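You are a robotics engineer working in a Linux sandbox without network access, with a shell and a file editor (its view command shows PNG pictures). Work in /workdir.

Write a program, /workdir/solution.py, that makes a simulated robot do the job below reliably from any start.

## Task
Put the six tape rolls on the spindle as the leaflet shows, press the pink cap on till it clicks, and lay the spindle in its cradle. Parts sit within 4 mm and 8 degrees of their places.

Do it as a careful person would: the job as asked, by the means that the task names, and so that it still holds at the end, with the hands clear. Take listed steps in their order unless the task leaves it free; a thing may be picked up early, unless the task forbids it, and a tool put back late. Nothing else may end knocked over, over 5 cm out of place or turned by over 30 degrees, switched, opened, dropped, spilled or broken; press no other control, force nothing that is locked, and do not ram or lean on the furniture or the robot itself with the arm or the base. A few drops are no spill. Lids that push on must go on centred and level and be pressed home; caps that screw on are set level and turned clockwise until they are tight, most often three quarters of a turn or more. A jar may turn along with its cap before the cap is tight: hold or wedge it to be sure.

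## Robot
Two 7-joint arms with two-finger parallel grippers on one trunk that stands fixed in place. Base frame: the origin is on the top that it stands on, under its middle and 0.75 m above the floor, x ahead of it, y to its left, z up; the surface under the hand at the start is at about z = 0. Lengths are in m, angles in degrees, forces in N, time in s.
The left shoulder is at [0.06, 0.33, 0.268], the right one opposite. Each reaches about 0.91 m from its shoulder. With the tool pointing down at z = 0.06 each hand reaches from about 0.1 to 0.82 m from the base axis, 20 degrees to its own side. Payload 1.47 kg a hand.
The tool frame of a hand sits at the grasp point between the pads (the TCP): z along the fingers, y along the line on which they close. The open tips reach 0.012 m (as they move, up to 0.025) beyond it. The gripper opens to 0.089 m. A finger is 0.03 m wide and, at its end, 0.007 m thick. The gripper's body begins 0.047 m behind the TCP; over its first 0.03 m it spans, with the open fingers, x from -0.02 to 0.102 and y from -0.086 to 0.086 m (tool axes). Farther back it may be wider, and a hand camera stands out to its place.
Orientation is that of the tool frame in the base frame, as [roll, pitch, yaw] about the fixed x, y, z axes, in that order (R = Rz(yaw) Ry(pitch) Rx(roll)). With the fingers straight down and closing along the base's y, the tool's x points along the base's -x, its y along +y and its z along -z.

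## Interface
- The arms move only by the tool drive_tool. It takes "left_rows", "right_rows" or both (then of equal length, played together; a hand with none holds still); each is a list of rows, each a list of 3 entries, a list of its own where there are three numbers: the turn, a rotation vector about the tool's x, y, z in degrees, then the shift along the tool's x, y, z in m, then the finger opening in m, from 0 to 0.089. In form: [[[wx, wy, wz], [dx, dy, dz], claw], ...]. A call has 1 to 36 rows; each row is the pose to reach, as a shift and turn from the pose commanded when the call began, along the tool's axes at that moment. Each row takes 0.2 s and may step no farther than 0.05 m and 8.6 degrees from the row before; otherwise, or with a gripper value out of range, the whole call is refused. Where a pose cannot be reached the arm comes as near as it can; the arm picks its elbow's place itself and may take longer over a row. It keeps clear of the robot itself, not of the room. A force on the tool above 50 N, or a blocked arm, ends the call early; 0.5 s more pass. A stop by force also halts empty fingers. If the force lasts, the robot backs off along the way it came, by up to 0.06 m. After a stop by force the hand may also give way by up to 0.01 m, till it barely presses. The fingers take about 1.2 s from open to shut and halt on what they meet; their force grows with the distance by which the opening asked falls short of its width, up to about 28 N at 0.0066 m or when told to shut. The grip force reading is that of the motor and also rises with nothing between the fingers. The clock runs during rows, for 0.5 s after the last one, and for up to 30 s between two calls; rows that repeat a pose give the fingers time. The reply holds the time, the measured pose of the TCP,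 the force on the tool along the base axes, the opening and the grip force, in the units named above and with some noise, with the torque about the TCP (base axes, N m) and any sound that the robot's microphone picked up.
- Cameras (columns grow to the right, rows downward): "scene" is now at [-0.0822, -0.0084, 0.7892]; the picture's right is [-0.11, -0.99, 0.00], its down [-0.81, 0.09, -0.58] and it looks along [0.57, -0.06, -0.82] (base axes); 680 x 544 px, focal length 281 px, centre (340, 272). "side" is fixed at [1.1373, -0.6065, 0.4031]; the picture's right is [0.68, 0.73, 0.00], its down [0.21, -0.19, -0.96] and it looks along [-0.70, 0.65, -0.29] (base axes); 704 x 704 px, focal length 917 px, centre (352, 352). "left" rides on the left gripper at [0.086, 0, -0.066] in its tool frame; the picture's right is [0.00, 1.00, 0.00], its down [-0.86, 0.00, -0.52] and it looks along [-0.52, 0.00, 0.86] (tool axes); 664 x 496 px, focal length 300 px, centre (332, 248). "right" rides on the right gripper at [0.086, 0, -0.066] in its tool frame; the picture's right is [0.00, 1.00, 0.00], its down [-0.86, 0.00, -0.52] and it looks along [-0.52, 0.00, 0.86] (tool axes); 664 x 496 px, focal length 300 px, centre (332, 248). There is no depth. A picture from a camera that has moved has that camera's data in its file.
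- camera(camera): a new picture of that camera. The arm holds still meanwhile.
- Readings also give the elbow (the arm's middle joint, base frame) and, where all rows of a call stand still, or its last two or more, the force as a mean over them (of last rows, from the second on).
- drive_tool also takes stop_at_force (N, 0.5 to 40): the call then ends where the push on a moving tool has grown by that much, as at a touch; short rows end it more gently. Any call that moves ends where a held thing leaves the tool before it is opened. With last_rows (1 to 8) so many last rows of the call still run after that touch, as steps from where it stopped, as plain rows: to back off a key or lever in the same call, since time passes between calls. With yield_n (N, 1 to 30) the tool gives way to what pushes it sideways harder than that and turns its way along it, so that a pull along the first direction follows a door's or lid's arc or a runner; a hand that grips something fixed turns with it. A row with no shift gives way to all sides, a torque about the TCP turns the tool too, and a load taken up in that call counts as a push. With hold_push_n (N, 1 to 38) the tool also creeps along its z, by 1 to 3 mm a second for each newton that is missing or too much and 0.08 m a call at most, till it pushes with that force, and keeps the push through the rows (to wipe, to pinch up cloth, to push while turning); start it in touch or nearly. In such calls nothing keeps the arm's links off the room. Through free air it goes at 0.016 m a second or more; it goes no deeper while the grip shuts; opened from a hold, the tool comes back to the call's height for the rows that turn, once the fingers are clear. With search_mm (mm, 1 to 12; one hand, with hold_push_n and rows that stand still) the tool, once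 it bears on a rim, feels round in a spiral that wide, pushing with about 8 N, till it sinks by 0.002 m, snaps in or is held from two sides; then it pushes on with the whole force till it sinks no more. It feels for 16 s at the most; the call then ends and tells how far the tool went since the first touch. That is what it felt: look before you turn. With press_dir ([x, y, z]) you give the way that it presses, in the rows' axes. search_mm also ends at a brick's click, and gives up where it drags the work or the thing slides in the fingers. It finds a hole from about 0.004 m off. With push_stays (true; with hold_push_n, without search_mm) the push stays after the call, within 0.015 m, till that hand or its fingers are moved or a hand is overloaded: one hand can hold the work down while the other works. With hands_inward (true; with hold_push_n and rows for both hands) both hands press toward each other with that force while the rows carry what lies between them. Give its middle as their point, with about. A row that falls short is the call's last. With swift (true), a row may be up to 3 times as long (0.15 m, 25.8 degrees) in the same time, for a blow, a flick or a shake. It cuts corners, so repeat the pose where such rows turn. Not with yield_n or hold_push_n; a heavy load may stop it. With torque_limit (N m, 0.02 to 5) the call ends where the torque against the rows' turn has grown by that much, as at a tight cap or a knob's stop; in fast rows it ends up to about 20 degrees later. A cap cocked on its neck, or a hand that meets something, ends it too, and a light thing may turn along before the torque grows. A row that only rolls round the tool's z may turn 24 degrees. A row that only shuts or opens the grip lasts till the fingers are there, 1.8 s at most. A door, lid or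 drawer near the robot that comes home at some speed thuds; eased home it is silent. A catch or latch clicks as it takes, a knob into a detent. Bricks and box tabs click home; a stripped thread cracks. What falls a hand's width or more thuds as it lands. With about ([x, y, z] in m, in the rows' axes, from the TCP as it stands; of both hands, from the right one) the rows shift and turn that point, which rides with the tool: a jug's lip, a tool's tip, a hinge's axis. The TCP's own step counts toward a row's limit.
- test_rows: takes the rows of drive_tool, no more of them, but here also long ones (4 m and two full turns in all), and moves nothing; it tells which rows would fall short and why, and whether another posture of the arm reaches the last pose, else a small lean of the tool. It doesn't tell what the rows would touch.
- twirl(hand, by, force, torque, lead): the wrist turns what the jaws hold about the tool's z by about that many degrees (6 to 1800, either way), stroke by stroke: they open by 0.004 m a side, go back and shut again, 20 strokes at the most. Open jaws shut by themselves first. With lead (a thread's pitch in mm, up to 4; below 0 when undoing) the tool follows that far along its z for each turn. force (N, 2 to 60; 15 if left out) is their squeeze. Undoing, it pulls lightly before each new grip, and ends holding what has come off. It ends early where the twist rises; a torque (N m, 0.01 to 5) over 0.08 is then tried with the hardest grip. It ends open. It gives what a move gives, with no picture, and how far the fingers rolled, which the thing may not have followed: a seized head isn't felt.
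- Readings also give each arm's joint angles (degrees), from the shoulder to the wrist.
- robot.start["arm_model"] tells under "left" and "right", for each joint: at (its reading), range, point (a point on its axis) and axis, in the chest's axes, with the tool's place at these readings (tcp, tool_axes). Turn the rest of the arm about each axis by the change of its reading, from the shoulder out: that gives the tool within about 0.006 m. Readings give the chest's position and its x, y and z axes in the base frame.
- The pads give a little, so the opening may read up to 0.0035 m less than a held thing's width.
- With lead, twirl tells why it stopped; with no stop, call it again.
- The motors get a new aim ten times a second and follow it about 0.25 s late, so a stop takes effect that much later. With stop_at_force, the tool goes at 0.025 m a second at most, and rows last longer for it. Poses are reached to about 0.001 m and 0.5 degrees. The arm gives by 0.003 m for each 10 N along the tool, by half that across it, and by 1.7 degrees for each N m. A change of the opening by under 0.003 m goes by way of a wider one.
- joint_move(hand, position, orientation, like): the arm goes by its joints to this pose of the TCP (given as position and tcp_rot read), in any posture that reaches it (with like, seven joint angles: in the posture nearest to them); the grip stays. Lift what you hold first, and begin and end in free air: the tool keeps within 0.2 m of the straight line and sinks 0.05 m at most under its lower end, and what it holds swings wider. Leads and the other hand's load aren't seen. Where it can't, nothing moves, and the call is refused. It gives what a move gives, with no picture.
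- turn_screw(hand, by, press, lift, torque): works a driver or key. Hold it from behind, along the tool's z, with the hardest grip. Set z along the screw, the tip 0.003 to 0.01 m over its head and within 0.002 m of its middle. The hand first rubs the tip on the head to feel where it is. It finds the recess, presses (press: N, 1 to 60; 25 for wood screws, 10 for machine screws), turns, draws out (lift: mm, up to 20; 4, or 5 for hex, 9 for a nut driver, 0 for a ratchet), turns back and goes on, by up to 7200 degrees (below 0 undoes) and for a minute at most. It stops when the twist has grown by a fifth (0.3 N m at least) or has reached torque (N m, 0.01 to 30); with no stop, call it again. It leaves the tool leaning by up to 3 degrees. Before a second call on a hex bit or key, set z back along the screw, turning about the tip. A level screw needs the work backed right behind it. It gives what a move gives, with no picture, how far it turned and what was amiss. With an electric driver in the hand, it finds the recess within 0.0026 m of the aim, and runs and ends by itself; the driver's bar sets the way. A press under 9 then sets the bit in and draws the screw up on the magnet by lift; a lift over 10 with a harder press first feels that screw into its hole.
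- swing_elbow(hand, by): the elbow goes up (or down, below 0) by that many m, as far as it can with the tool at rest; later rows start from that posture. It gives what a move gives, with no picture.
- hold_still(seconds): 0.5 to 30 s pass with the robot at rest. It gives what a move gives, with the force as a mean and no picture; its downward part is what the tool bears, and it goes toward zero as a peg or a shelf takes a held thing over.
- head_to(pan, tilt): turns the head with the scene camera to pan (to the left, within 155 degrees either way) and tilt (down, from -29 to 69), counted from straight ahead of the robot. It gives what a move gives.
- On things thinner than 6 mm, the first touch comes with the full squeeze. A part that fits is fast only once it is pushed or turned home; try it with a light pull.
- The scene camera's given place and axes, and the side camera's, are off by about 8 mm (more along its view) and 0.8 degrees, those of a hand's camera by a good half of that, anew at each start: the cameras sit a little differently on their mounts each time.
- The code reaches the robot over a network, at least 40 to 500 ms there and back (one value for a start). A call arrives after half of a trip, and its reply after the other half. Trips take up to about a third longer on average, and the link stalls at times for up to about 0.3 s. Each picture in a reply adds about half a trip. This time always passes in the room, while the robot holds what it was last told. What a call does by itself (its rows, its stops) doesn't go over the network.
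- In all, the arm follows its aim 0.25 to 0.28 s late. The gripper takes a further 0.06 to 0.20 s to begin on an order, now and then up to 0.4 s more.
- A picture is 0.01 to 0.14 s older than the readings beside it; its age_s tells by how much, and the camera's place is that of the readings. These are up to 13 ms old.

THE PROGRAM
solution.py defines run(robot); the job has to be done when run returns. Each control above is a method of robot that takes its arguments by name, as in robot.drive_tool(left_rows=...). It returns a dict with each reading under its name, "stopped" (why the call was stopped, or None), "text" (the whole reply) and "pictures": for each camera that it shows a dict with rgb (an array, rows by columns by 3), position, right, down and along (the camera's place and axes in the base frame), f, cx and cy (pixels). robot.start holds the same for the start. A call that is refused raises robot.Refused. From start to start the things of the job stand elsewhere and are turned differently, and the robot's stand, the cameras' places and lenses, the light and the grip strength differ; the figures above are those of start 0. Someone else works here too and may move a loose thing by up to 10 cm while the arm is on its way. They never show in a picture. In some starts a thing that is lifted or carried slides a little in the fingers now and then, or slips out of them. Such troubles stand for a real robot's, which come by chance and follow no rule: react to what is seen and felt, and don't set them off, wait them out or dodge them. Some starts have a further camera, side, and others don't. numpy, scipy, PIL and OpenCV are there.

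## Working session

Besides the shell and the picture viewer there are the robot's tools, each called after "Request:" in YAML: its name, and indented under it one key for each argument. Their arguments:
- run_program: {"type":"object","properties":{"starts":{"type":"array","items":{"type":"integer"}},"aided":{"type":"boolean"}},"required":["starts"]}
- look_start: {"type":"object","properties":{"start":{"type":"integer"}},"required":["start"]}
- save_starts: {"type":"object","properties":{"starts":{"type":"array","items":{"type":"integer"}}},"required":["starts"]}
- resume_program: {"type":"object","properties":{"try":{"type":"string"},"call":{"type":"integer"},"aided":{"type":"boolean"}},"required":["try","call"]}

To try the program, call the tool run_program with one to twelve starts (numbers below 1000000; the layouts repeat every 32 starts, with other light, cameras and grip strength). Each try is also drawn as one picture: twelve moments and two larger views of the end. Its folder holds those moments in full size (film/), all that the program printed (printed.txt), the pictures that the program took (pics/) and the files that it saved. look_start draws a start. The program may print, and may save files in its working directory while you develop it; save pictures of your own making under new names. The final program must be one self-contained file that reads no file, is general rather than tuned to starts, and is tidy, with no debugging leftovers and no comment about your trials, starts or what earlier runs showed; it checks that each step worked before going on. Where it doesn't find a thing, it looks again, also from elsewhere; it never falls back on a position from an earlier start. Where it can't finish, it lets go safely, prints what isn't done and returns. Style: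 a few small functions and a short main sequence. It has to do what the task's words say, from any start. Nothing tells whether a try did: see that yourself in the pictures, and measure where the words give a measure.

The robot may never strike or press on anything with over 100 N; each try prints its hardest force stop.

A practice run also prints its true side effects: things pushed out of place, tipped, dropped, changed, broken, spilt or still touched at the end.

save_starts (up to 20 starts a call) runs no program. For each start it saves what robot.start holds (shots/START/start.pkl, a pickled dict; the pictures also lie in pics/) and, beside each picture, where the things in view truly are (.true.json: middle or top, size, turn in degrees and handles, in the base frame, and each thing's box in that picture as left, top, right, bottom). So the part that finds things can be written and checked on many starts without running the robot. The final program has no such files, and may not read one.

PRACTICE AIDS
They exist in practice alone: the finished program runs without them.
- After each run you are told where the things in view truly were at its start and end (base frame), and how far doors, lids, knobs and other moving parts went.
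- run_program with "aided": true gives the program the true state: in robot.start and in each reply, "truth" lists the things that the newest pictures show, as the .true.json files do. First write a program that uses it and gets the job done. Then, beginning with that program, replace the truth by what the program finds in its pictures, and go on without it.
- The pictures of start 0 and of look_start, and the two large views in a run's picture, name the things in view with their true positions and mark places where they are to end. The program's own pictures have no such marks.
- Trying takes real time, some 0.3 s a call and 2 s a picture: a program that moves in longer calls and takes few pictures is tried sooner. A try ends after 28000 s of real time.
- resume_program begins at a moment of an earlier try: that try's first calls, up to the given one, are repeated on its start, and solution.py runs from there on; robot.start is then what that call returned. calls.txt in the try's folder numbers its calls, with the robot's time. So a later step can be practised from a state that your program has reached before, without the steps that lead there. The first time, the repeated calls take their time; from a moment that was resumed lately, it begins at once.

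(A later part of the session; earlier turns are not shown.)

```bash
cd /workdir; cat src/p3*.py src/p4*.py
```

```text
# ---------------------------------------------------------------- seeing

WORKPLACE = np.array([[0.2, -0.52], [0.66, 0.52]])  # the part of the table that is searched, in x and y
BACK_STRIP = np.array([[0.1, -0.5], [0.4, 0.5]])  # and the part in which the leaflet is searched
SURE = 0.35  # the least support at which a thing counts as seen
CLEARLY = 0.65  # and that at which no better fit is looked for


def palette():
    """The colour number of each hue (degrees) and saturation (per cent)."""
    shades = [(number, *shade) for number, name in enumerate(SHADES) for shade in SHADES[name]]
    numbers, hue, saturation = np.transpose(shades)
    hues, saturations = np.moveaxis(grid(np.arange(361), np.arange(101) / 100)[:, :, None], -1, 0)
    apart = abs(saturations * np.exp(1j * np.radians(hues)) - saturation * np.exp(1j * np.radians(hue)))
    return numbers[apart.argmin(-1)].astype(np.int8)


PALETTE = palette()


class View:
    """A picture of an arm's camera."""

    def __init__(self, arm, picture):
        self.arm, self.focal, self.centre = arm, picture["f"], np.array([picture["cx"], picture["cy"]])
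        self.image = cv2.GaussianBlur(picture["rgb"].astype(np.float32), (0, 0), 0.7)
        self.nominal = shift(*picture["position"])
        axes = np.array([picture["right"], picture["down"], picture["along"]])
        self.nominal[:3, :3] = Rotation.from_matrix(axes.T).as_matrix()
        fingers = sum(self.cover(placed(arm.pose, grid(*box.T).reshape(-1, 3))) for box in finger_boxes(arm.opening))
        self.open = cv2.erode(np.uint8(fingers == 0), np.ones((11, 11), np.uint8), borderValue=0) > 0

    @property
    def pose(self):
        return self.nominal @ self.arm.mount

    def project(self, points):
        local = placed(inv(self.pose), points)
        return local[..., :2] / np.maximum(local[..., 2:], 1e-4) * self.focal + self.centre

    def scale(self, thing):
        """Pixels for each mm of the thing."""
        return self.focal * MM / norm((self.pose - thing.pose)[:3, 3])

    def cover(self, points):
        """The mask of the pixels that the hull of these points covers."""
        mask = np.zeros(self.image.shape[:2], np.uint8)
        ahead = points[placed(inv(self.pose), points)[:, 2] > 0.01]
        return cv2.fillConvexPoly(mask, cv2.convexHull(self.project(ahead).astype(np.int32)), 1) if len(ahead) else mask

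    def at(self, layer, points):
        """What a layer of the picture holds where these points show."""
        column, row = np.moveaxis(self.project(points) + 0.5, -1, 0)
        return layer[row.clip(0, layer.shape[0] - 1).astype(int), column.clip(0, layer.shape[1] - 1).astype(int)]

    @cached_property
    def colours(self):
        """The colour number of each pixel, -1 where the picture tells nothing."""
        hue, saturation, value = cv2.split(cv2.cvtColor(self.image * self.arm.gains, cv2.COLOR_RGB2HSV))
        colours = PALETTE[hue.round().astype(int), (100 * saturation).round().astype(int)]
        return np.where(self.open & (value > 25), colours, np.int8(-1))

    def suits(self, thing, points):
        """Whether the picture has one of the thing's colours where these points show."""
        return np.array([name in thing.colours for name in SHADES] + [False])[self.at(self.colours, points)]

    @cached_property
    def edginess(self):
        """For each pixel, the edge near it: its strength (0 to 1) times cos and sin of twice its normal's angle."""
        across, down = (cv2.Sobel(np.log(self.image + 20), -1, *order) / 8 for order in ((1, 0), (0, 1)))
        doubled = np.stack([across ** 2 - down ** 2, 2 * across * down], -1).sum(2)
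        strength = (across ** 2 + down ** 2).sum(2, keepdims=True)
        return doubled / (strength + 0.003) * self.open[..., None]

    def shown(self, points, covers):
        """The numbers of the points that lie in the picture and are hidden by none of these things."""
        shown, eye = np.flatnonzero(self.at(self.open, points)), self.pose[:3, 3]
        rays = points[:, None] + (eye - points[:, None]) * np.geomspace(0.004, 0.8, 50)[:, None]
        for cover in covers:
            shown = shown[(cover.distance(rays[shown], within=0) > -0.1 * MM).all(1)]
        return shown

    def contour(self, thing, others):
        """The points of the thing's edges that show here (in its frame), and the edges' normals in the picture."""
        points, directions = thing.outline(self.pose[:3, 3])
        world = placed(thing.pose, points)
        shown = self.shown(world, [thing, *others])
        shown = shown[np.unique(self.project(world[shown]) // 2.5, axis=0, return_index=True)[1]]  # none twice
        along = self.project(placed(thing.pose, points + 0.1 * MM * directions)) - self.project(world)
        return points[shown], unit(along[shown, ::-1] * [-1, 1])

    def edges(self, points, normals, reach):
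        """How far (pixels) along each normal the nearest clear edge lies, and how clear it is (0 to 1)."""
        steps = np.arange(-reach - 1, reach + 1.1, 0.5)
        pixels = self.project(points)[:, None] + steps[:, None] * normals[:, None]
        beside = normals[:, None, ::-1] * [-1, 1]
        profile = np.mean([cv2.remap(self.image, (pixels + side * beside).astype(np.float32), None, cv2.INTER_CUBIC,
                                     borderMode=cv2.BORDER_REPLICATE) for side in (-1, 0, 1)], 0)
        slope = norm(profile[:, 2:] - profile[:, :-2], axis=2)
        before, middle, after, steps = slope[:, :-2], slope[:, 1:-1], slope[:, 2:], steps[2:-2]
        peaks = np.minimum(middle, 40) * ((middle >= before) & (middle >= after))
        best = np.arange(len(points)), (peaks * np.exp(-(steps / reach) ** 2)).argmax(1)
        fine = 0.25 * (before - after) / np.minimum(before - 2 * middle + after, -1e-6)
        return steps[best[1]] + fine[best].clip(-0.25, 0.25), (peaks[best] / 12).clip(0, 1)

    def leverage(self, points, normals, frame):
        """How far (pixels) the points move along their normals for each unit of a twist in this frame."""
        local = placed(inv(self.pose), points)
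        push = np.c_[normals, -(normals * local[:, :2]).sum(1) / local[:, 2]] * self.focal / local[:, 2:]
        push = push @ self.pose[:3, :3].T @ frame[:3, :3]
        return np.c_[push, np.radians(np.cross(placed(inv(frame), points), push))]


def search(thing, views, backdrop=None, region=WORKPLACE):
    """Yield the poses on the table at which the thing's colours fill its shape best, and not its surroundings."""
    step = 0.004 if np.ptp(thing.bounds) < 0.2 else 0.01
    top = max(placed(lie, thing.corners)[:, 2].max() for lie in thing.lies)
    cells = grid(np.arange(0, top + step, step), *(np.arange(*ends, step) for ends in region.T))[..., [1, 2, 0]]
    printed = placed(backdrop.pose, backdrop.outline(np.zeros(3))[0]) if backdrop else np.zeros((0, 3))
    seen = np.array([view.at((view.colours >= 0) & (view.cover(printed) == 0), cells) for view in views])
    suited = seen & [view.suits(thing, cells) for view in views]
    rim, (_, rows, columns, _) = int(2 * abs(thing.bounds).max() / step) + 4, cells.shape
    shares = np.pad((suited.sum(0) / (seen.sum(0) + 0.5)) ** 2, [(0, 0), (rim, rim), (rim, rim)], "edge")

    def share(points):
        steps = (points / step).round().astype(int)
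        return sum(shares[max(z, 0), rim + x:, rim + y:][:rows, :columns] for x, y, z in steps) / len(points)

    scores, shell = [], thing.scatter(step, 3 * step)
    for lie in thing.lies:
        inside, outside = placed(lie, thing.filling), placed(lie, shell)
        beside = outside[(outside[:, 2] > inside[:, 2].min()) & (outside[:, 2] < inside[:, 2].max())]
        scores.append(share(inside) - share(beside[:150]))
    scores = np.array(scores)
    for tried in range(1, 9):
        lie, x, y = np.unravel_index(scores.argmax(), scores.shape)
        yield shift(*cells[0, x, y]) @ thing.lies[lie]
        scores[:, max(x - tried, 0):x + tried + 1, max(y - tried, 0):y + tried + 1] = -1


def nudge(thing, views, slack, others, chance):
    """Try poses around the thing's pose, ever closer, and keep the one that suits edges and colours best."""
    start, total = thing.pose, np.zeros(6)
    for spread in (1, 0.6, 0.35, 0.2):
        steps = total + chance.normal(size=(500, 6)) * spread * (slack > 0)
        steps[0] = total
        poses, score = start @ twist(steps * slack), -0.004 * (steps ** 2).sum(1)
        for view in views:
            points, normals = view.contour(thing, others)
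            points, (x, y) = points[::len(points) // 150 + 1], normals[::len(points) // 150 + 1].T
            blur = max(1, spread * view.scale(thing))
            edginess = cv2.GaussianBlur(view.edginess, (0, 0), blur) * blur ** 0.5
            edges = view.at(edginess, placed(poses, points)) * np.c_[x * x - y * y, 2 * x * y]
            score += edges.sum((1, 2)) / (len(points) + 10)
            score += 0.5 * view.suits(thing, placed(poses, thing.filling[:80])).mean(1)
        total, thing.pose = steps[score.argmax()], poses[score.argmax()]


def align(thing, views, slack, others=(), reaches=(2, 1.2, 0.7, 0.4, 0), mount_slack=np.zeros(6)):
    """Move the thing, and the cameras on their mounts, till its outline lies on edges within these reaches (mm)."""
    slack, total = np.r_[slack, mount_slack], np.zeros(12)
    for reach in np.maximum(np.median([view.scale(thing) for view in views]) * np.array(reaches), 2):
        rows = [np.zeros((0, 14))]
        for view in views:
            points, normals = view.contour(thing, others)
            if len(points):
                points = placed(thing.pose, points)
                rows.append(np.c_[view.leverage(points, normals, thing.pose), -view.leverage(points, normals, view.pose),
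                                  np.transpose(view.edges(points, normals, reach))])
        rows, step = np.vstack(rows), np.zeros(12)
        leverage, offset, clarity = rows[:, :12] * slack, rows[:, 12], rows[:, 13]
        for _ in range(6):
            weighted = leverage.T * clarity / (1 + ((offset - leverage @ step) * 4 / reach) ** 2)
            step = np.linalg.solve(weighted @ leverage + np.eye(12), weighted @ offset - total)
        total += step
        thing.pose = thing.pose @ twist((step * slack)[:6])
        views[0].arm.mount = views[0].arm.mount @ twist((step * slack)[6:])
    return (clarity * (abs(offset - leverage @ step) < 0.8)).sum() / (len(offset) + 10)


def colour_share(thing, views, others):
    """The share of the thing that shows in its proper colour."""
    points = placed(thing.pose, thing.filling)
    suits = np.concatenate([view.suits(thing, points[view.shown(points, others)]) for view in views])
    return (suits.sum() + 1) / (len(suits) + 4)


def slack_of(*limits):
    """How far a pose may be off in the thing's own frame, from three shifts in mm and three turns."""
    return np.array(limits) * [MM, MM, MM, 1, 1, 1]


def measure(thing, views, slack, others=()):
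    """Refine the thing's pose. Returns how well the pictures bear it out, from 0 to 1."""
    start, chance, results = thing.pose, np.random.default_rng(0), []
    for trial in range(8 if len(views) == 1 else 2):
        thing.pose = start
        if trial:
            nudge(thing, views, slack, others, chance)
        support = align(thing, views, slack / 3, others) * min(1, colour_share(thing, views, others) / 0.4)
        results.append((support - (0.05 if trial else 0), support, thing.pose))
        _, support, thing.pose = max(results, key=lambda result: result[0])
        if trial and support > CLEARLY:
            break
    return support


def calibrate(arms, views, mat):
    """Balance the cameras on the mat's colour, then find the mat and the cameras' true places on the hands."""
    middle = grid(np.linspace(0.36, 0.54, 12), np.linspace(-0.15, 0.15, 20), [0]).reshape(-1, 3)
    own = {arm: [view for view in views if view.arm is arm] for arm in arms}
    for arm in arms:
        rgb = np.vstack([view.at(view.image, middle)[view.at(view.open, middle)] for view in own[arm]]) + 1
        arm.gains = np.float32(MAT_RGB / np.median(rgb / rgb.mean(1, keepdims=True), axis=0))
    for mat.pose in search(mat, views):
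        for arm in arms:
            arm.mount = np.eye(4)
        if all(align(mat, own[arm], slack_of(8, 8, 0.5, 0, 0, 2), (), (32, 24, 17, 13, 9, 5, 3, 2, 0),
                     slack_of(6, 6, 8, 1, 1, 1)) > 0.45 for arm in arms):
            return
    raise Trouble("the mat was not found")


def find(thing, views, leaflet, others, hints):
    """Look for the thing at the hinted poses, then all over the workplace. Its pose is None if it was not seen."""
    found = [(SURE, None)]
    for thing.pose in chain(hints, search(thing, views, leaflet)):
        nearness = [view.at(view.open, placed(thing.pose, thing.corners)).mean() * view.scale(thing) for view in views]
        nearest = [views[number] for number in np.argsort(nearness)[-6:]]
        found.append((measure(thing, nearest, slack_of(3, 3, 3, 9, 9, 5), others), thing.pose))
        if found[-1][0] > CLEARLY:
            break
    thing.pose = max(found, key=lambda result: result[0])[1]


def find_leaflet(leaflet, views):
    """The leaflet is found by its foot, which stands out against the table."""
    foot = Prism([(0, 0), (40, 0), (40, 12), (6, 12)], *leaflet.bounds[:, 0] / MM)
    for leaflet.pose in search(Thing("foot", ["white"], [foot], leaflet.lies), views, region=BACK_STRIP):
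        if measure(leaflet, views, slack_of(15, 8, 0, 0, 0, 2)) > 0.25:
            return
    leaflet.pose = None


# ---------------------------------------------------------------- the arms

WIDE_OPEN = 0.089
FINGER_GAP = 0.016  # how much wider than a thing the fingers open
STANDOFF = shift(z=-0.06)  # from where the hand goes straight in to a grasp


class Arm:
    """One arm with its hand, its camera, and the thing that it holds."""

    def __init__(self, robot, side, sounds):
        self.robot, self.side, self.sign, self.sounds = robot, side, 1 if side == "left" else -1, sounds
        self.reading, self.load, self.grip = robot.start, None, None
        self.aim, self.claw = self.pose, WIDE_OPEN  # the pose and the opening that were last commanded
        self.mount, self.gains = np.eye(4), None  # the camera's true place on the hand, and its colour balance
        model, chest = robot.start["arm_model"][side], np.array(robot.start["chest position"])
        self.zero, self.limits = np.array(model["at"]), np.array(model["range"])
        self.points, self.axes = model["point"] + chest, unit(np.array(model["axis"]))
        self.tool = shift(*model["tcp"] + chest)
        self.tool[:3, :3] = Rotation.from_matrix(np.transpose(model["tool_axes"])).as_matrix()

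    def read(self, name):
        return np.array(self.reading[f"{self.side}_{name}"])

    @property
    def opening(self):
        return float(self.read("gripper_width"))

    @property
    def pose(self):
        pose = shift(*self.read("position"))
        pose[:3, :3] = Rotation.from_euler("xyz", self.read("tcp_rot"), degrees=True).as_matrix()
        return pose

    def links(self, joints):
        """For rows of joint angles: a point on each joint's axis, the axes, and the tool's pose."""
        link, points, axes = np.tile(np.eye(4), (len(joints), 1, 1)), [], []
        for point, axis, angles in zip(self.points, self.axes, (joints - self.zero).T):
            points.append(placed(link, point[None])[:, 0])
            axes.append(link[:, :3, :3] @ axis)
            link = link @ shift(*point) @ turn(*np.outer(axis, angles)) @ shift(*-point)
        return np.stack(points, 1), np.stack(axes, 1), link @ self.tool

    def first_guess(self, poses, swing):
        """Elbow-up joint angles for these poses, with the first joint swung inward from the wrist's bearing."""
        x, y, _ = (poses[:, :3, 3] - 0.25 * poses[:, :3, 2] - self.points[0]).T
        bearing = -self.sign * np.degrees(np.arctan2(y, x))
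        across = poses[:, :3, 1]
        roll = bearing + self.sign * np.degrees(np.arctan2(across[:, 0], -across[:, 1]))
        return np.stack(np.broadcast_arrays(bearing + swing, 10, 0, 110, 0, 60, roll), 1).astype(float)

    def solve(self, poses, joints):
        """The joint angles that reach the poses with the first joint kept, and how near its limits each set is."""
        joints = joints.copy()
        for _ in range(25):
            points, axes, tool = self.links(joints)
            error = np.c_[(poses - tool)[:, :3, 3], 0.3 * np.radians(turn_of(poses @ inv(tool)))]
            effect = np.concatenate([np.cross(axes, tool[:, None, :3, 3] - points), 0.3 * axes], 2)[:, 1:]
            step = np.linalg.solve(effect @ effect.swapaxes(1, 2) + 1e-4 * np.eye(6), effect @ error[..., None])[..., 0]
            joints[:, 1:] += np.degrees(step / np.maximum(1, abs(step).max(1, keepdims=True) / 0.4))
        joints[:, 6] = (joints[:, 6] + 180) % 360 - 180
        spare = np.minimum(joints - self.limits[:, 0], self.limits[:, 1] - joints).min(1)
        spare = np.minimum(spare, 130 - abs(joints[:, [2, 4]]).max(1))
        return joints, np.where(norm(error, axis=1) < 0.001, spare, -1)

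    def balls(self, joints):
        """Middles of the balls of 0.055 m radius that cover the arm's links."""
        points, axes, _ = self.links(joints)
        _, shoulder, upper, elbow, wrist, _, flange = np.moveaxis(points, 1, 0)
        _, inward, up, outward, ahead, across, down = np.moveaxis(-self.sign * axes, 1, 0)
        bends = np.stack([shoulder + 0.08 * inward, shoulder + 0.08 * inward + 0.15 * up, shoulder + 0.21 * up, upper,
                          elbow, elbow - 0.08 * outward, wrist - 0.25 * ahead - 0.05 * outward, wrist - 0.18 * ahead,
                          wrist - 0.06 * across, wrist, flange - 0.1 * down, flange - 0.02 * down], 1)
        return np.concatenate([bends, (bends[:, 1:] + bends[:, :-1]) / 2], 1)

    def outfit(self):
        """Points on the hand and on what it holds in the tool frame, and the room that each is to keep."""
        points, room = hand_points(self.opening)
        if self.load:
            held = placed(self.grip, self.load.outline(np.zeros(3))[0][::5])
            return np.vstack([points, held]), np.r_[room, np.full(len(held), MM)]
        return points, room

    def note(self, reading):
        """Take in a reply. Returns why the move was stopped, if it was."""
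        self.reading = reading
        self.sounds += re.findall("snap|pop", str(reading.get("heard")))
        if reading["stopped"] or norm((self.aim - self.pose)[:3, 3]) > 0.003:
            self.aim = self.pose
        if self.load and self.opening < self.load.width - 0.008:
            lost, self.load = self.load, None
            lost.pose = None
            raise Trouble(f"the {lost.name} is not in the fingers")
        if self.load:
            self.load.pose = self.pose @ self.grip
        return reading["stopped"]

    def play(self, steps, **options):
        rows = [[step[3:], step[:3], self.claw] for step in np.asarray(steps, float).tolist()]
        reading = self.robot.drive_tool(**{f"{self.side}_rows": rows}, **options)
        self.aim = self.aim @ twist(steps[-1])
        return self.note(reading)

    def way_to(self, pose):
        way = inv(self.aim) @ pose
        return np.r_[way[:3, 3], turn_of(way)]

    def drive(self, pose):
        """Go straight to a pose through free air, easing in and out."""
        way = self.way_to(pose)
        count = min(int(1.6 * max(norm(way[:3]) / 0.025, norm(way[3:]) / 6)) + 2, 35)
        shares = (1 - np.cos(np.linspace(0, np.pi, count + 1)[1:])) / 2
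        if stop := self.play(np.outer(np.r_[shares, 1], way)):
            raise Trouble(f"the {self.side} arm was stopped: {stop}")

    def creep(self, pose, force, stride=0.004):
        """Go slowly to a pose, or till the tool meets this force. Returns whether it met it."""
        way = self.way_to(pose)
        count = min(int(max(norm(way[:3]) / stride, norm(way[3:]) / 3)) + 1, 35)
        return bool(self.play(np.outer(np.r_[1:count + 1, count] / count, way), stop_at_force=force))

    def set_fingers(self, opening):
        self.claw = opening
        self.play(np.zeros((2, 6)))

    def grab(self, thing):
        self.set_fingers(0)
        self.load, self.grip = thing, levelled(inv(self.pose) @ thing.pose, (0, 1, 0)) @ turn(z=90)

    def release(self):
        """Open the fingers and draw back from the load."""
        opening, self.load = self.load.width + FINGER_GAP, None
        self.set_fingers(opening)
        self.drive(self.pose @ STANDOFF)

    def swing_to(self, joints):
        pose = self.links(joints[None])[2][0]
        angles = Rotation.from_matrix(pose[:3, :3]).as_euler("xyz", degrees=True)
        reading = self.robot.joint_move(hand=self.side, position=pose[:3, 3].tolist(), orientation=angles.tolist(),
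                                        like=joints.tolist())
        self.aim = pose
        if stop := self.note(reading):
            raise Trouble(f"the {self.side} arm was stopped: {stop}")

    def look(self):
        self.note(self.robot.hold_still(seconds=0.5))
        return View(self, self.robot.camera(camera=self.side)["pictures"][self.side])

    def holding(self, pose):
        """The tool's pose that puts the load at this pose."""
        return pose @ inv(self.grip)
```

```bash
cd /workdir; cat src/p5*.py
```

```text
# ---------------------------------------------------------------- moving among the things

LANE = (-0.27, 0.55)  # each arm keeps between these distances to its own side of the trunk
PARK = (0.44, 0.37, 0.3, 0, 0)  # x, y to the arm's side, z, yaw to the arm's side, pitch
LOOKOUTS = np.array([(0.42, 0.18, 0.3, -170, 0), (0.46, 0.06, 0.26, -90, 0), (0.55, 0.14, 0.26, 0, 0),
                     (0.43, 0.02, 0.22, 30, 25), (0.44, 0.28, 0.28, 90, 0)])
ELSEWHERE = np.outer([0, 1, -1], [0.015, 0.03, -0.01, 20, 5])  # how the lookouts change from survey to survey


class Bench:
    """Both arms and all the things, as last seen."""

    def __init__(self, robot):
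        self.sounds = []  # the snaps and pops that were heard
        self.arms, self.things = [Arm(robot, side, self.sounds) for side in ("left", "right")], catalogue()
        self.mounted = []  # the colours that are on the spindle
        self.setbacks = 0  # how often the step at hand has failed

    def __getitem__(self, key):
        if self.things[key].pose is None:
            raise Trouble(f"the {self.things[key].name} was not found")
        return self.things[key]

    @property
    def clicked(self):
        return self.sounds[-1:] == ["snap"]

    def holder(self, thing):
        return next((arm for arm in self.arms if arm.load is thing), None)

    def known(self, *ignored):
        return [thing for thing in self.things.values() if thing.pose is not None and thing not in ignored]

    def standing(self, *ignored):
        return [thing for thing in self.known(*ignored) if not self.holder(thing)]

    def covers(self, thing):
        """The things that may hide some of this one."""
        return self.known(thing, self.things["mat"], self.things["leaflet"])

    def sits(self, key, base, seat):
        """Whether a round thing is let go at this pose on the base thing, however it is turned about its axis."""
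        thing, base = self.things[key], self.things[base]
        if thing.pose is None or base.pose is None or self.holder(thing):
            return False
        off = inv(base.pose @ seat) @ thing.pose
        return norm(off[:2, 3]) < 0.003 and abs(off[2, 3]) < 0.004 and norm(off[:2, 2]) < 0.1

    def crowding(self, points, margin, wanted, ignored=None, arm=None):
        """A cost for each set of points: 0 with the wanted room beyond the margin, endless without the margin."""
        low, high = points.reshape(-1, 3).min(0) - 0.1, points.reshape(-1, 3).max(0) + 0.1
        rooms = [points[..., 2]]
        if arm:
            rooms += [arm.sign * points[..., 1] - LANE[0], LANE[1] - arm.sign * points[..., 1]]
        for thing in self.standing(ignored):
            corners = placed(thing.pose, thing.corners)
            if (corners.max(0) > low).all() and (corners.min(0) < high).all():
                rooms.append(thing.distance(points, np.max(margin) + wanted))
        rooms = np.array([(room - margin).reshape(len(points), -1).min(1) for room in rooms])
        return np.where(rooms.min(0) > 0, 2 * (np.clip(1 - rooms / wanted, 0, 1) ** 2).sum(0), np.inf)

    def above(self, arm, poses, extra=0):
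        """The poses, raised till the hand and its load pass over everything but the leaflet."""
        tops = [placed(thing.pose, thing.corners)[:, 2].max() for thing in self.standing(self.things["leaflet"])]
        lowest = placed(poses, arm.outfit()[0])[..., 2].min(-1)
        return shift(z=np.maximum(max(tops, default=0.15) + 0.03 + extra - lowest, 0)) @ poses

    def hand_cost(self, poses, thing):
        """How tight it is for the hand to come to these grasps of a thing, from above or from its standoff."""
        (wide, room), shut = hand_points(thing.width + FINGER_GAP), hand_points(thing.width)
        cost = np.where(poses[:, 2, 2] < -0.1, 0, np.inf)
        way = [poses, poses @ shift(z=-0.03), poses @ STANDOFF, shift(z=0.05) @ poses,
               shift(z=0.05) @ poses @ STANDOFF, shift(z=0.1) @ poses]
        for stops, points, room in ((poses[:, None], *shut), (np.stack(way, 1), wide, room)):
            free = np.isfinite(cost)
            if free.any():
                cost[free] = np.maximum(cost[free], self.crowding(placed(stops[free], points), room, 0.015, thing))
        return cost

    def postures(self, arm, poses, entries, cost=0):
        """For each pose, a cost and the best joint angles above its entry, from which it is reached straight."""
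        cost, joints = cost + np.zeros(len(poses)), np.zeros((len(poses), 7))
        free = np.flatnonzero(np.isfinite(cost))
        if len(free):
            swings = np.repeat([0, 20, 40, -20], len(free))
            low, high = (np.tile(each, (4, 1, 1)) for each in (poses[free], self.above(arm, entries[free])))
            upper, upper_spare = arm.solve(high, arm.first_guess(high, swings))
            lower, lower_spare = arm.solve(low, upper)
            spare = np.minimum(upper_spare, lower_spare)
            strain = np.where(spare > 6, np.clip(1 - spare / 35, 0, 1) ** 2 * 2, np.inf)
            strain += abs(swings) / 100 + np.clip(25 - upper[:, 0], 0, None) / 30 + abs(lower[:, 1]) / 100
            strain += self.crowding(np.stack([arm.balls(upper), arm.balls(lower)], 1), 0.055, 0.04, arm=arm)
            strain += abs(upper - arm.read("joint angles")).max(1) / 600
            strain += np.random.default_rng(self.setbacks).uniform(0, self.setbacks / 2, len(strain))
            best = strain.reshape(4, -1).argmin(0) * len(free) + np.arange(len(free))
            cost[free], joints[free] = cost[free] + strain[best], upper[best]
        return cost, joints

    def travel(self, arm, joints):
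        """Rise, then swing to these joint angles' pose, at a height at which the whole way is free."""
        goal, (points, room) = arm.links(joints[None])[2], arm.outfit()
        for extra in (0, 0.04, 0.1, 0.16):
            ends = self.above(arm, np.array([arm.pose, goal[0]]), extra)
            first, last = arm.solve(ends, np.array([arm.read("joint angles"), joints]))[0]
            way = np.linspace(first, last, 16)
            if np.isfinite(self.crowding(placed(arm.links(way)[2], points)[None], room + 0.012, 0.01)):
                if ends[0, 2, 3] > arm.pose[2, 3] + 0.003:
                    arm.drive(ends[0])
                with suppress(arm.robot.Refused):
                    for leg in np.linspace(first, last, int(abs(last - first).max() / 100) + 2)[1:]:
                        arm.swing_to(leg)
                    return
        raise Trouble(f"the {arm.side} arm has no free way")

    def station(self, arm, x, y, z, yaw, pitch):
        pose = (shift(x, arm.sign * y, z) @ hand_down(arm.sign * yaw, pitch))[None]
        cost, joints = self.postures(arm, pose, pose)
        if np.isfinite(cost[0]) and norm(arm.way_to(pose[0])[:3]) > 0.005:
            self.travel(arm, joints[0])

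    def park(self, busy=None):
        """Bring the arms to their own sides, the one that is farther in first."""
        for arm in sorted(self.arms, key=lambda arm: arm.sign * arm.pose[1, 3]):
            if arm is not busy:
                self.station(arm, *PARK)

    def plan_grasp(self, thing, goals):
        """The arm, grasp and joint angles with which a thing is best picked up to be put at one of these poses."""
        likings, grasps = (np.array(column) for column in zip(*thing.grasps))
        grasps = turn(z=AROUND) @ grasps[:, None]
        picks, puts = (thing.pose @ grasps).reshape(-1, 4, 4), (goals @ grasps[:, :, None]).reshape(-1, 4, 4)
        pick_room, put_room, plans = self.hand_cost(picks, thing), self.hand_cost(puts, thing), []
        for arm in self.arms:
            put_cost = self.postures(arm, puts, puts, put_room)[0].reshape(len(grasps), -1).min(1)
            cost = pick_room + np.repeat(likings + put_cost, len(AROUND))
            cost, joints = self.postures(arm, picks, picks @ STANDOFF, cost)
            plans.append((cost.min(), arm, grasps.reshape(-1, 4, 4)[cost.argmin()], joints[cost.argmin()]))
        cost, *plan = min(plans, key=lambda plan: plan[0])
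        if not np.isfinite(cost):
            raise Trouble(f"no hand can get at the {thing.name}")
        return plan

    def take(self, thing, goals):
        """Pick a thing up in such a way that it can be put at one of these poses. Returns the arm."""
        if self.holder(thing):
            return self.holder(thing)
        thing.pose = levelled(thing.pose)
        arm, grasp, joints = self.plan_grasp(thing, goals)
        self.park(busy=arm)
        self.travel(arm, joints)
        arm.claw = thing.width + FINGER_GAP
        self.check(thing, arm.look(), slack_of(2, 2, 1, 3, 3, 0))
        arm.drive(thing.pose @ grasp @ STANDOFF)
        for short in (0.03, 0):
            self.check(thing, arm.look(), slack_of(2, 2, 1, 3, 3, 0))
            if arm.creep(thing.pose @ grasp @ shift(z=-short), 5):
                arm.drive(arm.pose @ shift(z=-0.03))
                raise Trouble(f"the fingers met something at the {thing.name}")
        arm.grab(thing)
        arm.creep(shift(z=0.02) @ arm.pose, 15)
        return arm

    def check(self, thing, view, slack):
        """Measure a thing anew in a close picture."""
        before = thing.pose
        if measure(thing, [view], slack, self.covers(thing)) < SURE:
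            thing.pose = before
            raise Trouble(f"the {thing.name} is not where it should be")

    def sight(self, arm, base, slack):
        """Measure the base thing, and how the load sits in the fingers, in which it may have slid."""
        view = arm.look()
        self.check(arm.load, view, slack_of(4, 0.5, 4, 1, 6, 0))
        arm.grip = inv(arm.pose) @ arm.load.pose
        self.check(base, view, slack)

    def bring(self, arm, base, goals):
        """Carry the load to above one of these poses on the base thing. Returns that pose."""
        goals = (goals[:, None] @ turn(z=AROUND)).reshape(-1, 4, 4)
        puts = arm.holding(base.pose @ goals)
        cost, joints = self.postures(arm, puts, puts, self.hand_cost(puts, arm.load))
        if not np.isfinite(cost.min()):
            raise Trouble(f"the {arm.load.name} cannot be brought to the {base.name} as it is held")
        self.park(busy=arm)
        self.travel(arm, joints[cost.argmin()])
        return goals[cost.argmin()]

    def set_aside(self, thing):
        """Put a thing on one of the roomiest spots of the mat."""
        mat, spots = self["mat"], grid(np.linspace(0, 0.09, 4), np.linspace(-0.19, 0.19, 13), [0]).reshape(-1, 3)
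        points = placed(mat.pose, spots + [0, 0, 0.02])
        room = np.min([other.distance(points, 1) for other in self.standing(thing, mat)], 0)
        goals = (shift(*spots[np.argsort(room)[-2:]].T)[:, None] @ thing.rests).reshape(-1, 4, 4)
        arm = self.take(thing, mat.pose @ goals)
        put = arm.holding(mat.pose @ self.bring(arm, mat, goals))
        arm.drive(shift(z=0.03) @ put)
        arm.creep(shift(z=-0.002) @ put, 3, 0.003)
        arm.release()

    def free_hands(self):
        for arm in self.arms:
            if arm.load:
                self.set_aside(arm.load)

    def look_round(self, attempt):
        """Pictures of the table from each free hand."""
        views, free = [], [arm for arm in self.arms if not arm.load]
        for arm in free:
            arm.set_fingers(min(arm.opening + FINGER_GAP, WIDE_OPEN))
        self.park()
        for arm in free:
            arm.set_fingers(WIDE_OPEN)
            for lookout in (*LOOKOUTS + ELSEWHERE[attempt % 3], PARK):
                self.station(arm, *lookout)
                views.append(arm.look())
        return views

    def locate(self, key, views, hints=()):
        thing = self.things[key]
        if not self.holder(thing):
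            hints = [pose for pose in (thing.pose, *hints) if pose is not None]
            find(thing, views, self["leaflet"], self.covers(thing), hints)

    def survey(self, attempt):
        """Find all things, from other places at each attempt."""
        views, things = self.look_round(attempt), self.things
        if things["socket"].pose is None:
            calibrate(self.arms, views, things["mat"])
            things["socket"].pose = things["mat"].pose @ shift(x=SOCKET_X * MM)
        find_leaflet(things["leaflet"], views)
        self.locate("cradle", views)
        if "pink" in self.mounted:
            return self.locate("rack", views)
        self.locate("spindle", views)
        on_spindle = self.sits("spindle", "socket", IN_SOCKET)
        self.mounted = self.mounted if on_spindle else []
        for colour, seat in SEATS.items():
            if colour not in self.mounted:
                heights = np.arange(seat, 66, 9) * MM
                self.locate(colour, views, things["spindle"].pose @ shift(z=heights) if on_spindle else ())
```

```bash
cd /workdir; cat src/p6*.py; cat dev/hooks.py dev/mk.py dev/st.py dev/rp.py dev/ed.py
```

```text
# ---------------------------------------------------------------- the job

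ATTEMPTS = 12
STAYS = slack_of(1, 1, 0.3, 0, 0, 0)  # how far off the socket may be
SWAYS = slack_of(1.5, 1.5, 0.3, 1, 1, 0)  # and the spindle in the socket
STANDS = slack_of(2, 2, 0.5, 1, 1, 1.5)  # and the cradle
SETTLES = slack_of(1.5, 1.5, 2, 2, 2, 0)  # and a thing that was let go
PECKS = np.array([(0, 0), (0, 0), (1.2, 0), (-1.2, 0), (0, 1.2), (0, -1.2), (1.6, 1.6), (-1.6, -1.6), (1.6, -1.6),
                  (-1.6, 1.6)]) * MM  # where a part is tried, from where it seems to fit


def height_on(base, thing):
    return (inv(base.pose) @ thing.pose)[2, 3]


def slide_on(bench, thing, base, goals, entry, slack):
    """Fetch a thing and lower it to a goal on the base thing; the two first meet with it at the height `entry`."""
    arm = bench.take(thing, base.pose @ goals)
    goal = bench.bring(arm, base, goals)

    def at(height, peck=(0, 0)):
        return arm.holding(base.pose @ shift(*peck, height - goal[2, 3]) @ goal)

    bench.sight(arm, base, slack)
    for peck in PECKS:
        arm.drive(at(entry + 0.008))
        bench.sight(arm, base, slack)
        arm.drive(at(entry + 0.003, peck))
        arm.creep(at(entry - 0.007, peck), 6, 0.0012)
        if height_on(base, thing) < entry - 0.005:
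            arm.creep(at(goal[2, 3], peck), 5, 0.002)
            if height_on(base, thing) < goal[2, 3] + 0.005:
                return arm
    raise Trouble(f"the {thing.name} does not go in")


def confirm(bench, arm, key, base, seat):
    """Let go of the load and see that it has come to rest at its seat on the base thing."""
    arm.release()
    thing = bench[key]
    thing.pose = bench[base].pose @ seat
    bench.check(thing, arm.look(), SETTLES)
    if not bench.sits(key, base, seat):
        raise Trouble(f"the {thing.name} has not settled")


def stand_spindle(bench):
    """Clear the socket's surroundings and stand the spindle in it, flange down."""
    if bench.sits("spindle", "socket", IN_SOCKET):
        return
    for colour in SEATS:
        if norm((bench[colour].pose - bench["socket"].pose)[:2, 3]) < 0.06:
            bench.set_aside(bench[colour])
    arm = slide_on(bench, bench["spindle"], bench["socket"], IN_SOCKET[None], IN_SOCKET[2, 3] + 0.014, STAYS)
    confirm(bench, arm, "spindle", "socket", IN_SOCKET)


def thread(bench, colour):
    """Slide a roll onto the spindle as far as the palm allows; it glides the rest of the way."""
    seat = shift(z=SEATS[colour] * MM)
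    if not bench.sits(colour, "spindle", seat):
        goals = shift(z=max(SEATS[colour] + 1, 11) * MM) @ EITHER_SIDE_UP
        arm = slide_on(bench, bench[colour], bench["spindle"], goals, 0.055, SWAYS)
        confirm(bench, arm, colour, "spindle", seat)
    bench.mounted.append(colour)


def press_cap(bench):
    seat = shift(z=SEATS["pink"] * MM)
    arm = slide_on(bench, bench["pink"], bench["spindle"], seat @ EITHER_SIDE_UP, 0.072, SWAYS)
    for force in (10, 14, 18, 23, 29, 36):
        if not bench.clicked:
            arm.creep(shift(z=-0.018) @ arm.aim, force, 0.0008)
    confirm(bench, arm, "pink", "spindle", seat)
    if not bench.clicked:
        raise Trouble("the cap has not clicked home")
    bench.mounted.append("pink")
    bench.things["rack"].pose = bench["spindle"].pose
    for key in ("spindle", *SEATS):
        bench.things[key].pose = None


def lay_down(bench):
    """Lift the loaded spindle out of the socket and lay its pins in the cradle's slots."""
    if bench.sits("rack", "cradle", IN_CRADLE):
        return
    goals = shift(z=-MM) @ turn(z=[0, 180]) @ IN_CRADLE
    arm = slide_on(bench, bench["rack"], bench["cradle"], goals, 0.076, STANDS)
    confirm(bench, arm, "rack", "cradle", IN_CRADLE)


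def assemble(bench):
    """Do what is still to be done."""
    if "pink" not in bench.mounted:
        stand_spindle(bench)
        for colour in ROLLS[len(bench.mounted):]:
            thread(bench, colour)
        press_cap(bench)
    lay_down(bench)


def run(robot):
    bench, troubles = Bench(robot), (Trouble, robot.Refused)
    for attempt in range(ATTEMPTS):
        progress = len(bench.mounted)
        try:
            bench.survey(attempt)
            if bench.setbacks > 2:
                bench.free_hands()
            assemble(bench)
            break
        except troubles as trouble:
            print(f"Setback: {trouble}.")
            bench.setbacks = bench.setbacks + 1 if len(bench.mounted) == progress else 1
    else:
        missing = [bench.things[colour].name for colour in SEATS if colour not in bench.mounted]
        print(f"Not done: the spindle is not in its cradle. Not on it: {', '.join(missing) or 'nothing'}.")
    for last_step in (bench.free_hands, bench.park):
        with suppress(*troubles):
            last_step()
import pickle as _pk, time as _tm, traceback as _tb, os as _os
np.set_printoptions(suppress=True,linewidth=200,precision=1)
_LOG=open('dev.log','w'); _S={'n':0,'truth':{},'t':0,'ims':[],'bench':None,'calls':[]}
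_NM={'spindle':'tape spindle','loaded spindle':'tape spindle','cradle':'wooden cradle','pink cap':'end cap',**{c+' roll':c+' tape roll' for c in ROLLS}}
def _L(*a): print(*a,file=_LOG,flush=True)
class _Robot:
    def __init__(s,r): s._r=r; s.start=r.start; s.Refused=r.Refused
    def __getattr__(s,name):
        def call(**k):
            _S['n']+=1
            try: r=getattr(s._r,name)(**k)
            except s._r.Refused as e: _L('  #%d'%_S['n'],name,'REFUSED',e); _S['calls'].append((name,k,str(e))); raise
            _S['calls'].append((name,k,r))
            if 'truth' in r: _S['truth']={t['name']:t for t in r['truth']}
            if name in('drive_tool','joint_move'):
                h=k.get('hand') or('left' if 'left_rows' in k else 'right'); o={a:b for a,b in k.items() if a in('stop_at_force','hold_push_n','search_mm')}
                q=np.array(r[h+'_joint angles']); b=_S['bench']; arm=b.arms[h=='right']; B=arm.balls(q[None])[0]; lf=b.things['leaflet']
                extra={a:v for a,v in r.items() if not a.startswith(('left','right','chest','head')) and a not in('t','text','pictures','truth','stopped')}
                _L('  #%d %.1f'%(_S['n'],r['t']),h[0],name[:5],o or '',np.array(r[h+'_position'])*1e3,'w%.1f'%(r[h+'_gripper_width']*1e3),'F',np.array(r[h+'_ft_force']),'q',q.round().astype(int),
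                   'dq%.0f'%abs(q-k['like']).max() if 'like' in k else '','y%.0f'%(abs(B[:,1]).max()*1e3+55),'' if lf.pose is None else 'L%.0f'%(lf.distance(B,1).min()*1e3-55),(r['stopped'] or '').replace('the force on the tool changed by as much as was asked','touch')[:90].split(';')[0],{a:v for a,v in extra.items() if not a.startswith('stopped')} or '')
            return r
        return call
def _overlay(th,v,others,label,size=330):
    uv=v.project(placed(th.pose,v.contour(th,others)[0])); c=v.project(placed(th.pose,th.corners)); half=min(330,np.ptp(c,axis=0).max()*.6); c=c.mean(0); k=size/2/half
    M=np.array([[k,0,(half-c[0])*k],[0,k,(half-c[1])*k]]); m=cv2.warpAffine(v.image,M,(size,size),flags=cv2.INTER_CUBIC).clip(0,255).astype(np.uint8)
    for p in uv: cv2.circle(m,tuple(np.round(M@[*p,1]).astype(int).tolist()),1,(0,255,0),-1)
    cv2.putText(m,label,(3,14),0,.5,(255,0,0),2); return m
_measure=measure; _S['meas']=[]; _vinit=View.__init__
def _vi(s,*a): _vinit(s,*a); s.n=_S['n']
View.__init__=_vi
def measure(thing,views,slack,others=()):
    p0=thing.pose; s=_measure(thing,views,slack,others); t=_S['truth'].get(_NM.get(thing.name)); e=''
    if t:
        c=placed(thing.pose,np.array([[0,0,.028*(thing.name=='cradle')]]))[0]; e=('err',(c-t['centre'])*1e3,'tilt %.1f/%d'%(np.degrees(np.arccos(min(1,thing.pose[2,2]))),t['tilt']))
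    d=inv(p0)@thing.pose; _S['meas'].append((thing.name,[v.n for v in views],p0,slack,[(o.name,o.pose) for o in others],thing.pose,s,t))
    _L('    M%d'%len(views),thing.name,'sup %.2f col %.2f'%(s,colour_share(thing,views,others)),'moved',d[:3,3]*1e3,turn_of(d),*e)
    if len(views)==1: _S['ims'].append(_overlay(thing,views[0],others,'#%d %s %.2f'%(_S['n'],thing.name,s)))
    return s
_binit=Bench.__init__
def _init(s,r): _binit(s,r); _S['bench']=s
Bench.__init__=_init
_tinit=Trouble.__init__
def _t(s,*a): _tinit(s,*a); _L('TROUBLE',*a)
Trouble.__init__=_t
def _wrap(name):
    f=globals()[name]
    def g(b,*a): _L('==',name,*a,'cpu %.0f'%_tm.process_time()); return f(b,*a)
    globals()[name]=g
for _n in('stand_spindle','thread','press_cap','lay_down'):
    if _n in globals(): _wrap(_n)
_run=run
def run(robot):
    try: _run(_Robot(robot))
    except Exception: _L(_tb.format_exc()); print('CRASH',_tb.format_exc()[-300:])
    finally:
        _L('END cpu %.0f'%_tm.process_time()); I=_S['ims']
        for j in range(0,len(I),24):
            J=I[j:j+24]; J+=[0*J[0]]*(-len(J)%6); cv2.imwrite('fits%d.png'%(j//24),np.vstack([np.hstack(J[i:i+6]) for i in range(0,len(J),6)])[...,::-1])
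        _pk.dump(_S['meas'],open('meas.pkl','wb')); _pk.dump((robot.start,_S['calls']),open('calls.pkl','wb'))
ATTEMPTS=5
import sys,glob
parts=sorted(glob.glob('/workdir/src/p*.py'))
src=''.join(open(p).read() for p in parts)
open('/workdir/dev/sol.py','w').write(src)
for extra in sys.argv[1:]: src+='\n\n'+open('/workdir/dev/'+extra).read()
open('/workdir/solution.py','w').write(src)
# summary of runs: supports/errors per thing, troubles, sounds, stops
import sys,glob,re,pickle,numpy as np,collections
np.set_printoptions(suppress=True,linewidth=200,precision=1)
S=collections.defaultdict(list)
for d in sorted(sum((glob.glob(f'/workdir/runs/{a}_start*') for a in sys.argv[1:]),[])):
    L=open(d+'/dev.log').read().split('\n'); ev=[]; step=''; pecks=collections.Counter()
    for l in L:
        if l.startswith('=='): step=' '.join(l.split()[1:-2])
        if 'TROUBLE' in l or 'REFUSED' in l or 'Error' in l: ev.append(f'[{step}] '+l.strip()[:70])
        if 'heard' in l and 'snap' not in l: ev.append(f'[{step}] '+l.split()[0]+l[l.index('heard')+7:-1])
        if "'stop_at_force': 6}" in l: pecks[step]+=1
        m=re.match(r'    M(\d+) (.*) sup ([\d.]+)',l)
        if m: S[re.sub(r'\w+ roll','roll',m[2])+('1' if m[1]=='1' else 'N')].append((float(m[3]),d[-11:],step))
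    mins=[int(x) for l in L for x in re.findall(r' L(-?\d+)',l)]; ys=[int(x) for l in L for x in re.findall(r' y(\d+)',l)]
    print(d[14:],L[-2],'leaflet',min(mins),'y',max(ys),{k:v for k,v in pecks.items() if v>1} or '')
    for e in ev: print('     ',e)
for k,v in sorted(S.items()):
    v.sort(); print(k,len(v),'median',v[len(v)//2][0],'lowest',[x[0] for x in v[:8]])
# offline: load calls.pkl -> calibrated arms, views with truth
from sol import *
from u import montage
import pickle,time,sys
np.set_printoptions(suppress=True,linewidth=200,precision=1)
class R: pass
NAMES={'spindle':'tape spindle','rack':'tape spindle','cradle':'wooden cradle','pink':'end cap','mat':'tape board','leaflet':'rack leaflet',**{c:c+' tape roll' for c in ROLLS}}
def load(run):
    st,calls=pickle.load(open(f'/workdir/runs/{run}/calls.pkl','rb')); r=R(); r.start=st
    arms={h:Arm(r,h,[]) for h in('left','right')}; V={}
    for n,(name,k,rep) in enumerate(calls,1):
        if isinstance(rep,str): continue
        if name=='camera':
            h=k['camera']; v=V[n]=View(arms[h],rep['pictures'][h]); v.tool=arms[h].pose; v.opening=arms[h].opening
            v.truth={t['name']:t for t in rep.get('truth',[])}; v.rgb=rep['pictures'][h]['rgb']
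        elif 'left_position' in rep:
            for a in arms.values(): a.reading=rep
    things=catalogue(); calibrate(list(arms.values()),list(V.values())[:12],things['mat'])
    things["socket"].pose = things["mat"].pose @ shift(x=SOCKET_X * MM)
    return arms,V,things,calls
def overlay(th,v,others=(),size=800,poses=None,half=None):
    c=v.project(placed(th.pose,th.corners)); half=half or min(330,np.ptp(c,axis=0).max()*.6); c=c.mean(0); k=size/2/half
    M=np.array([[k,0,(half-c[0])*k],[0,k,(half-c[1])*k]]); m=cv2.warpAffine(v.rgb,M,(size,size),flags=cv2.INTER_CUBIC)
    m=(255*(m/255.)**.7).astype(np.uint8); p0=th.pose
    for th.pose,col in zip(poses or [p0],[(0,255,0),(255,0,0),(0,0,255)]):
        for p in v.project(placed(th.pose,v.contour(th,others)[0])): cv2.circle(m,tuple(np.round(M@[*p,1]).astype(int).tolist()),1,col,-1)
    th.pose=p0
    return m
def sub(p,*pairs):
    p='/workdir/'+p; s=open(p).read()
    for a,b in pairs:
        assert a in s,(p,a)
        s=s.replace(a,b)
    open(p,'w').write(s)
def between(p,a,b):
    s=open('/workdir/'+p).read(); i=s.index(a); return s[i:s.index(b,i)] if b else s[i:]
P1,P2,P3,P4,P5,P6=('src/p1_geometry.py','src/p2_things.py','src/p3_vision.py','src/p4_arms.py','src/p5_bench.py','src/p6_job.py')
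```

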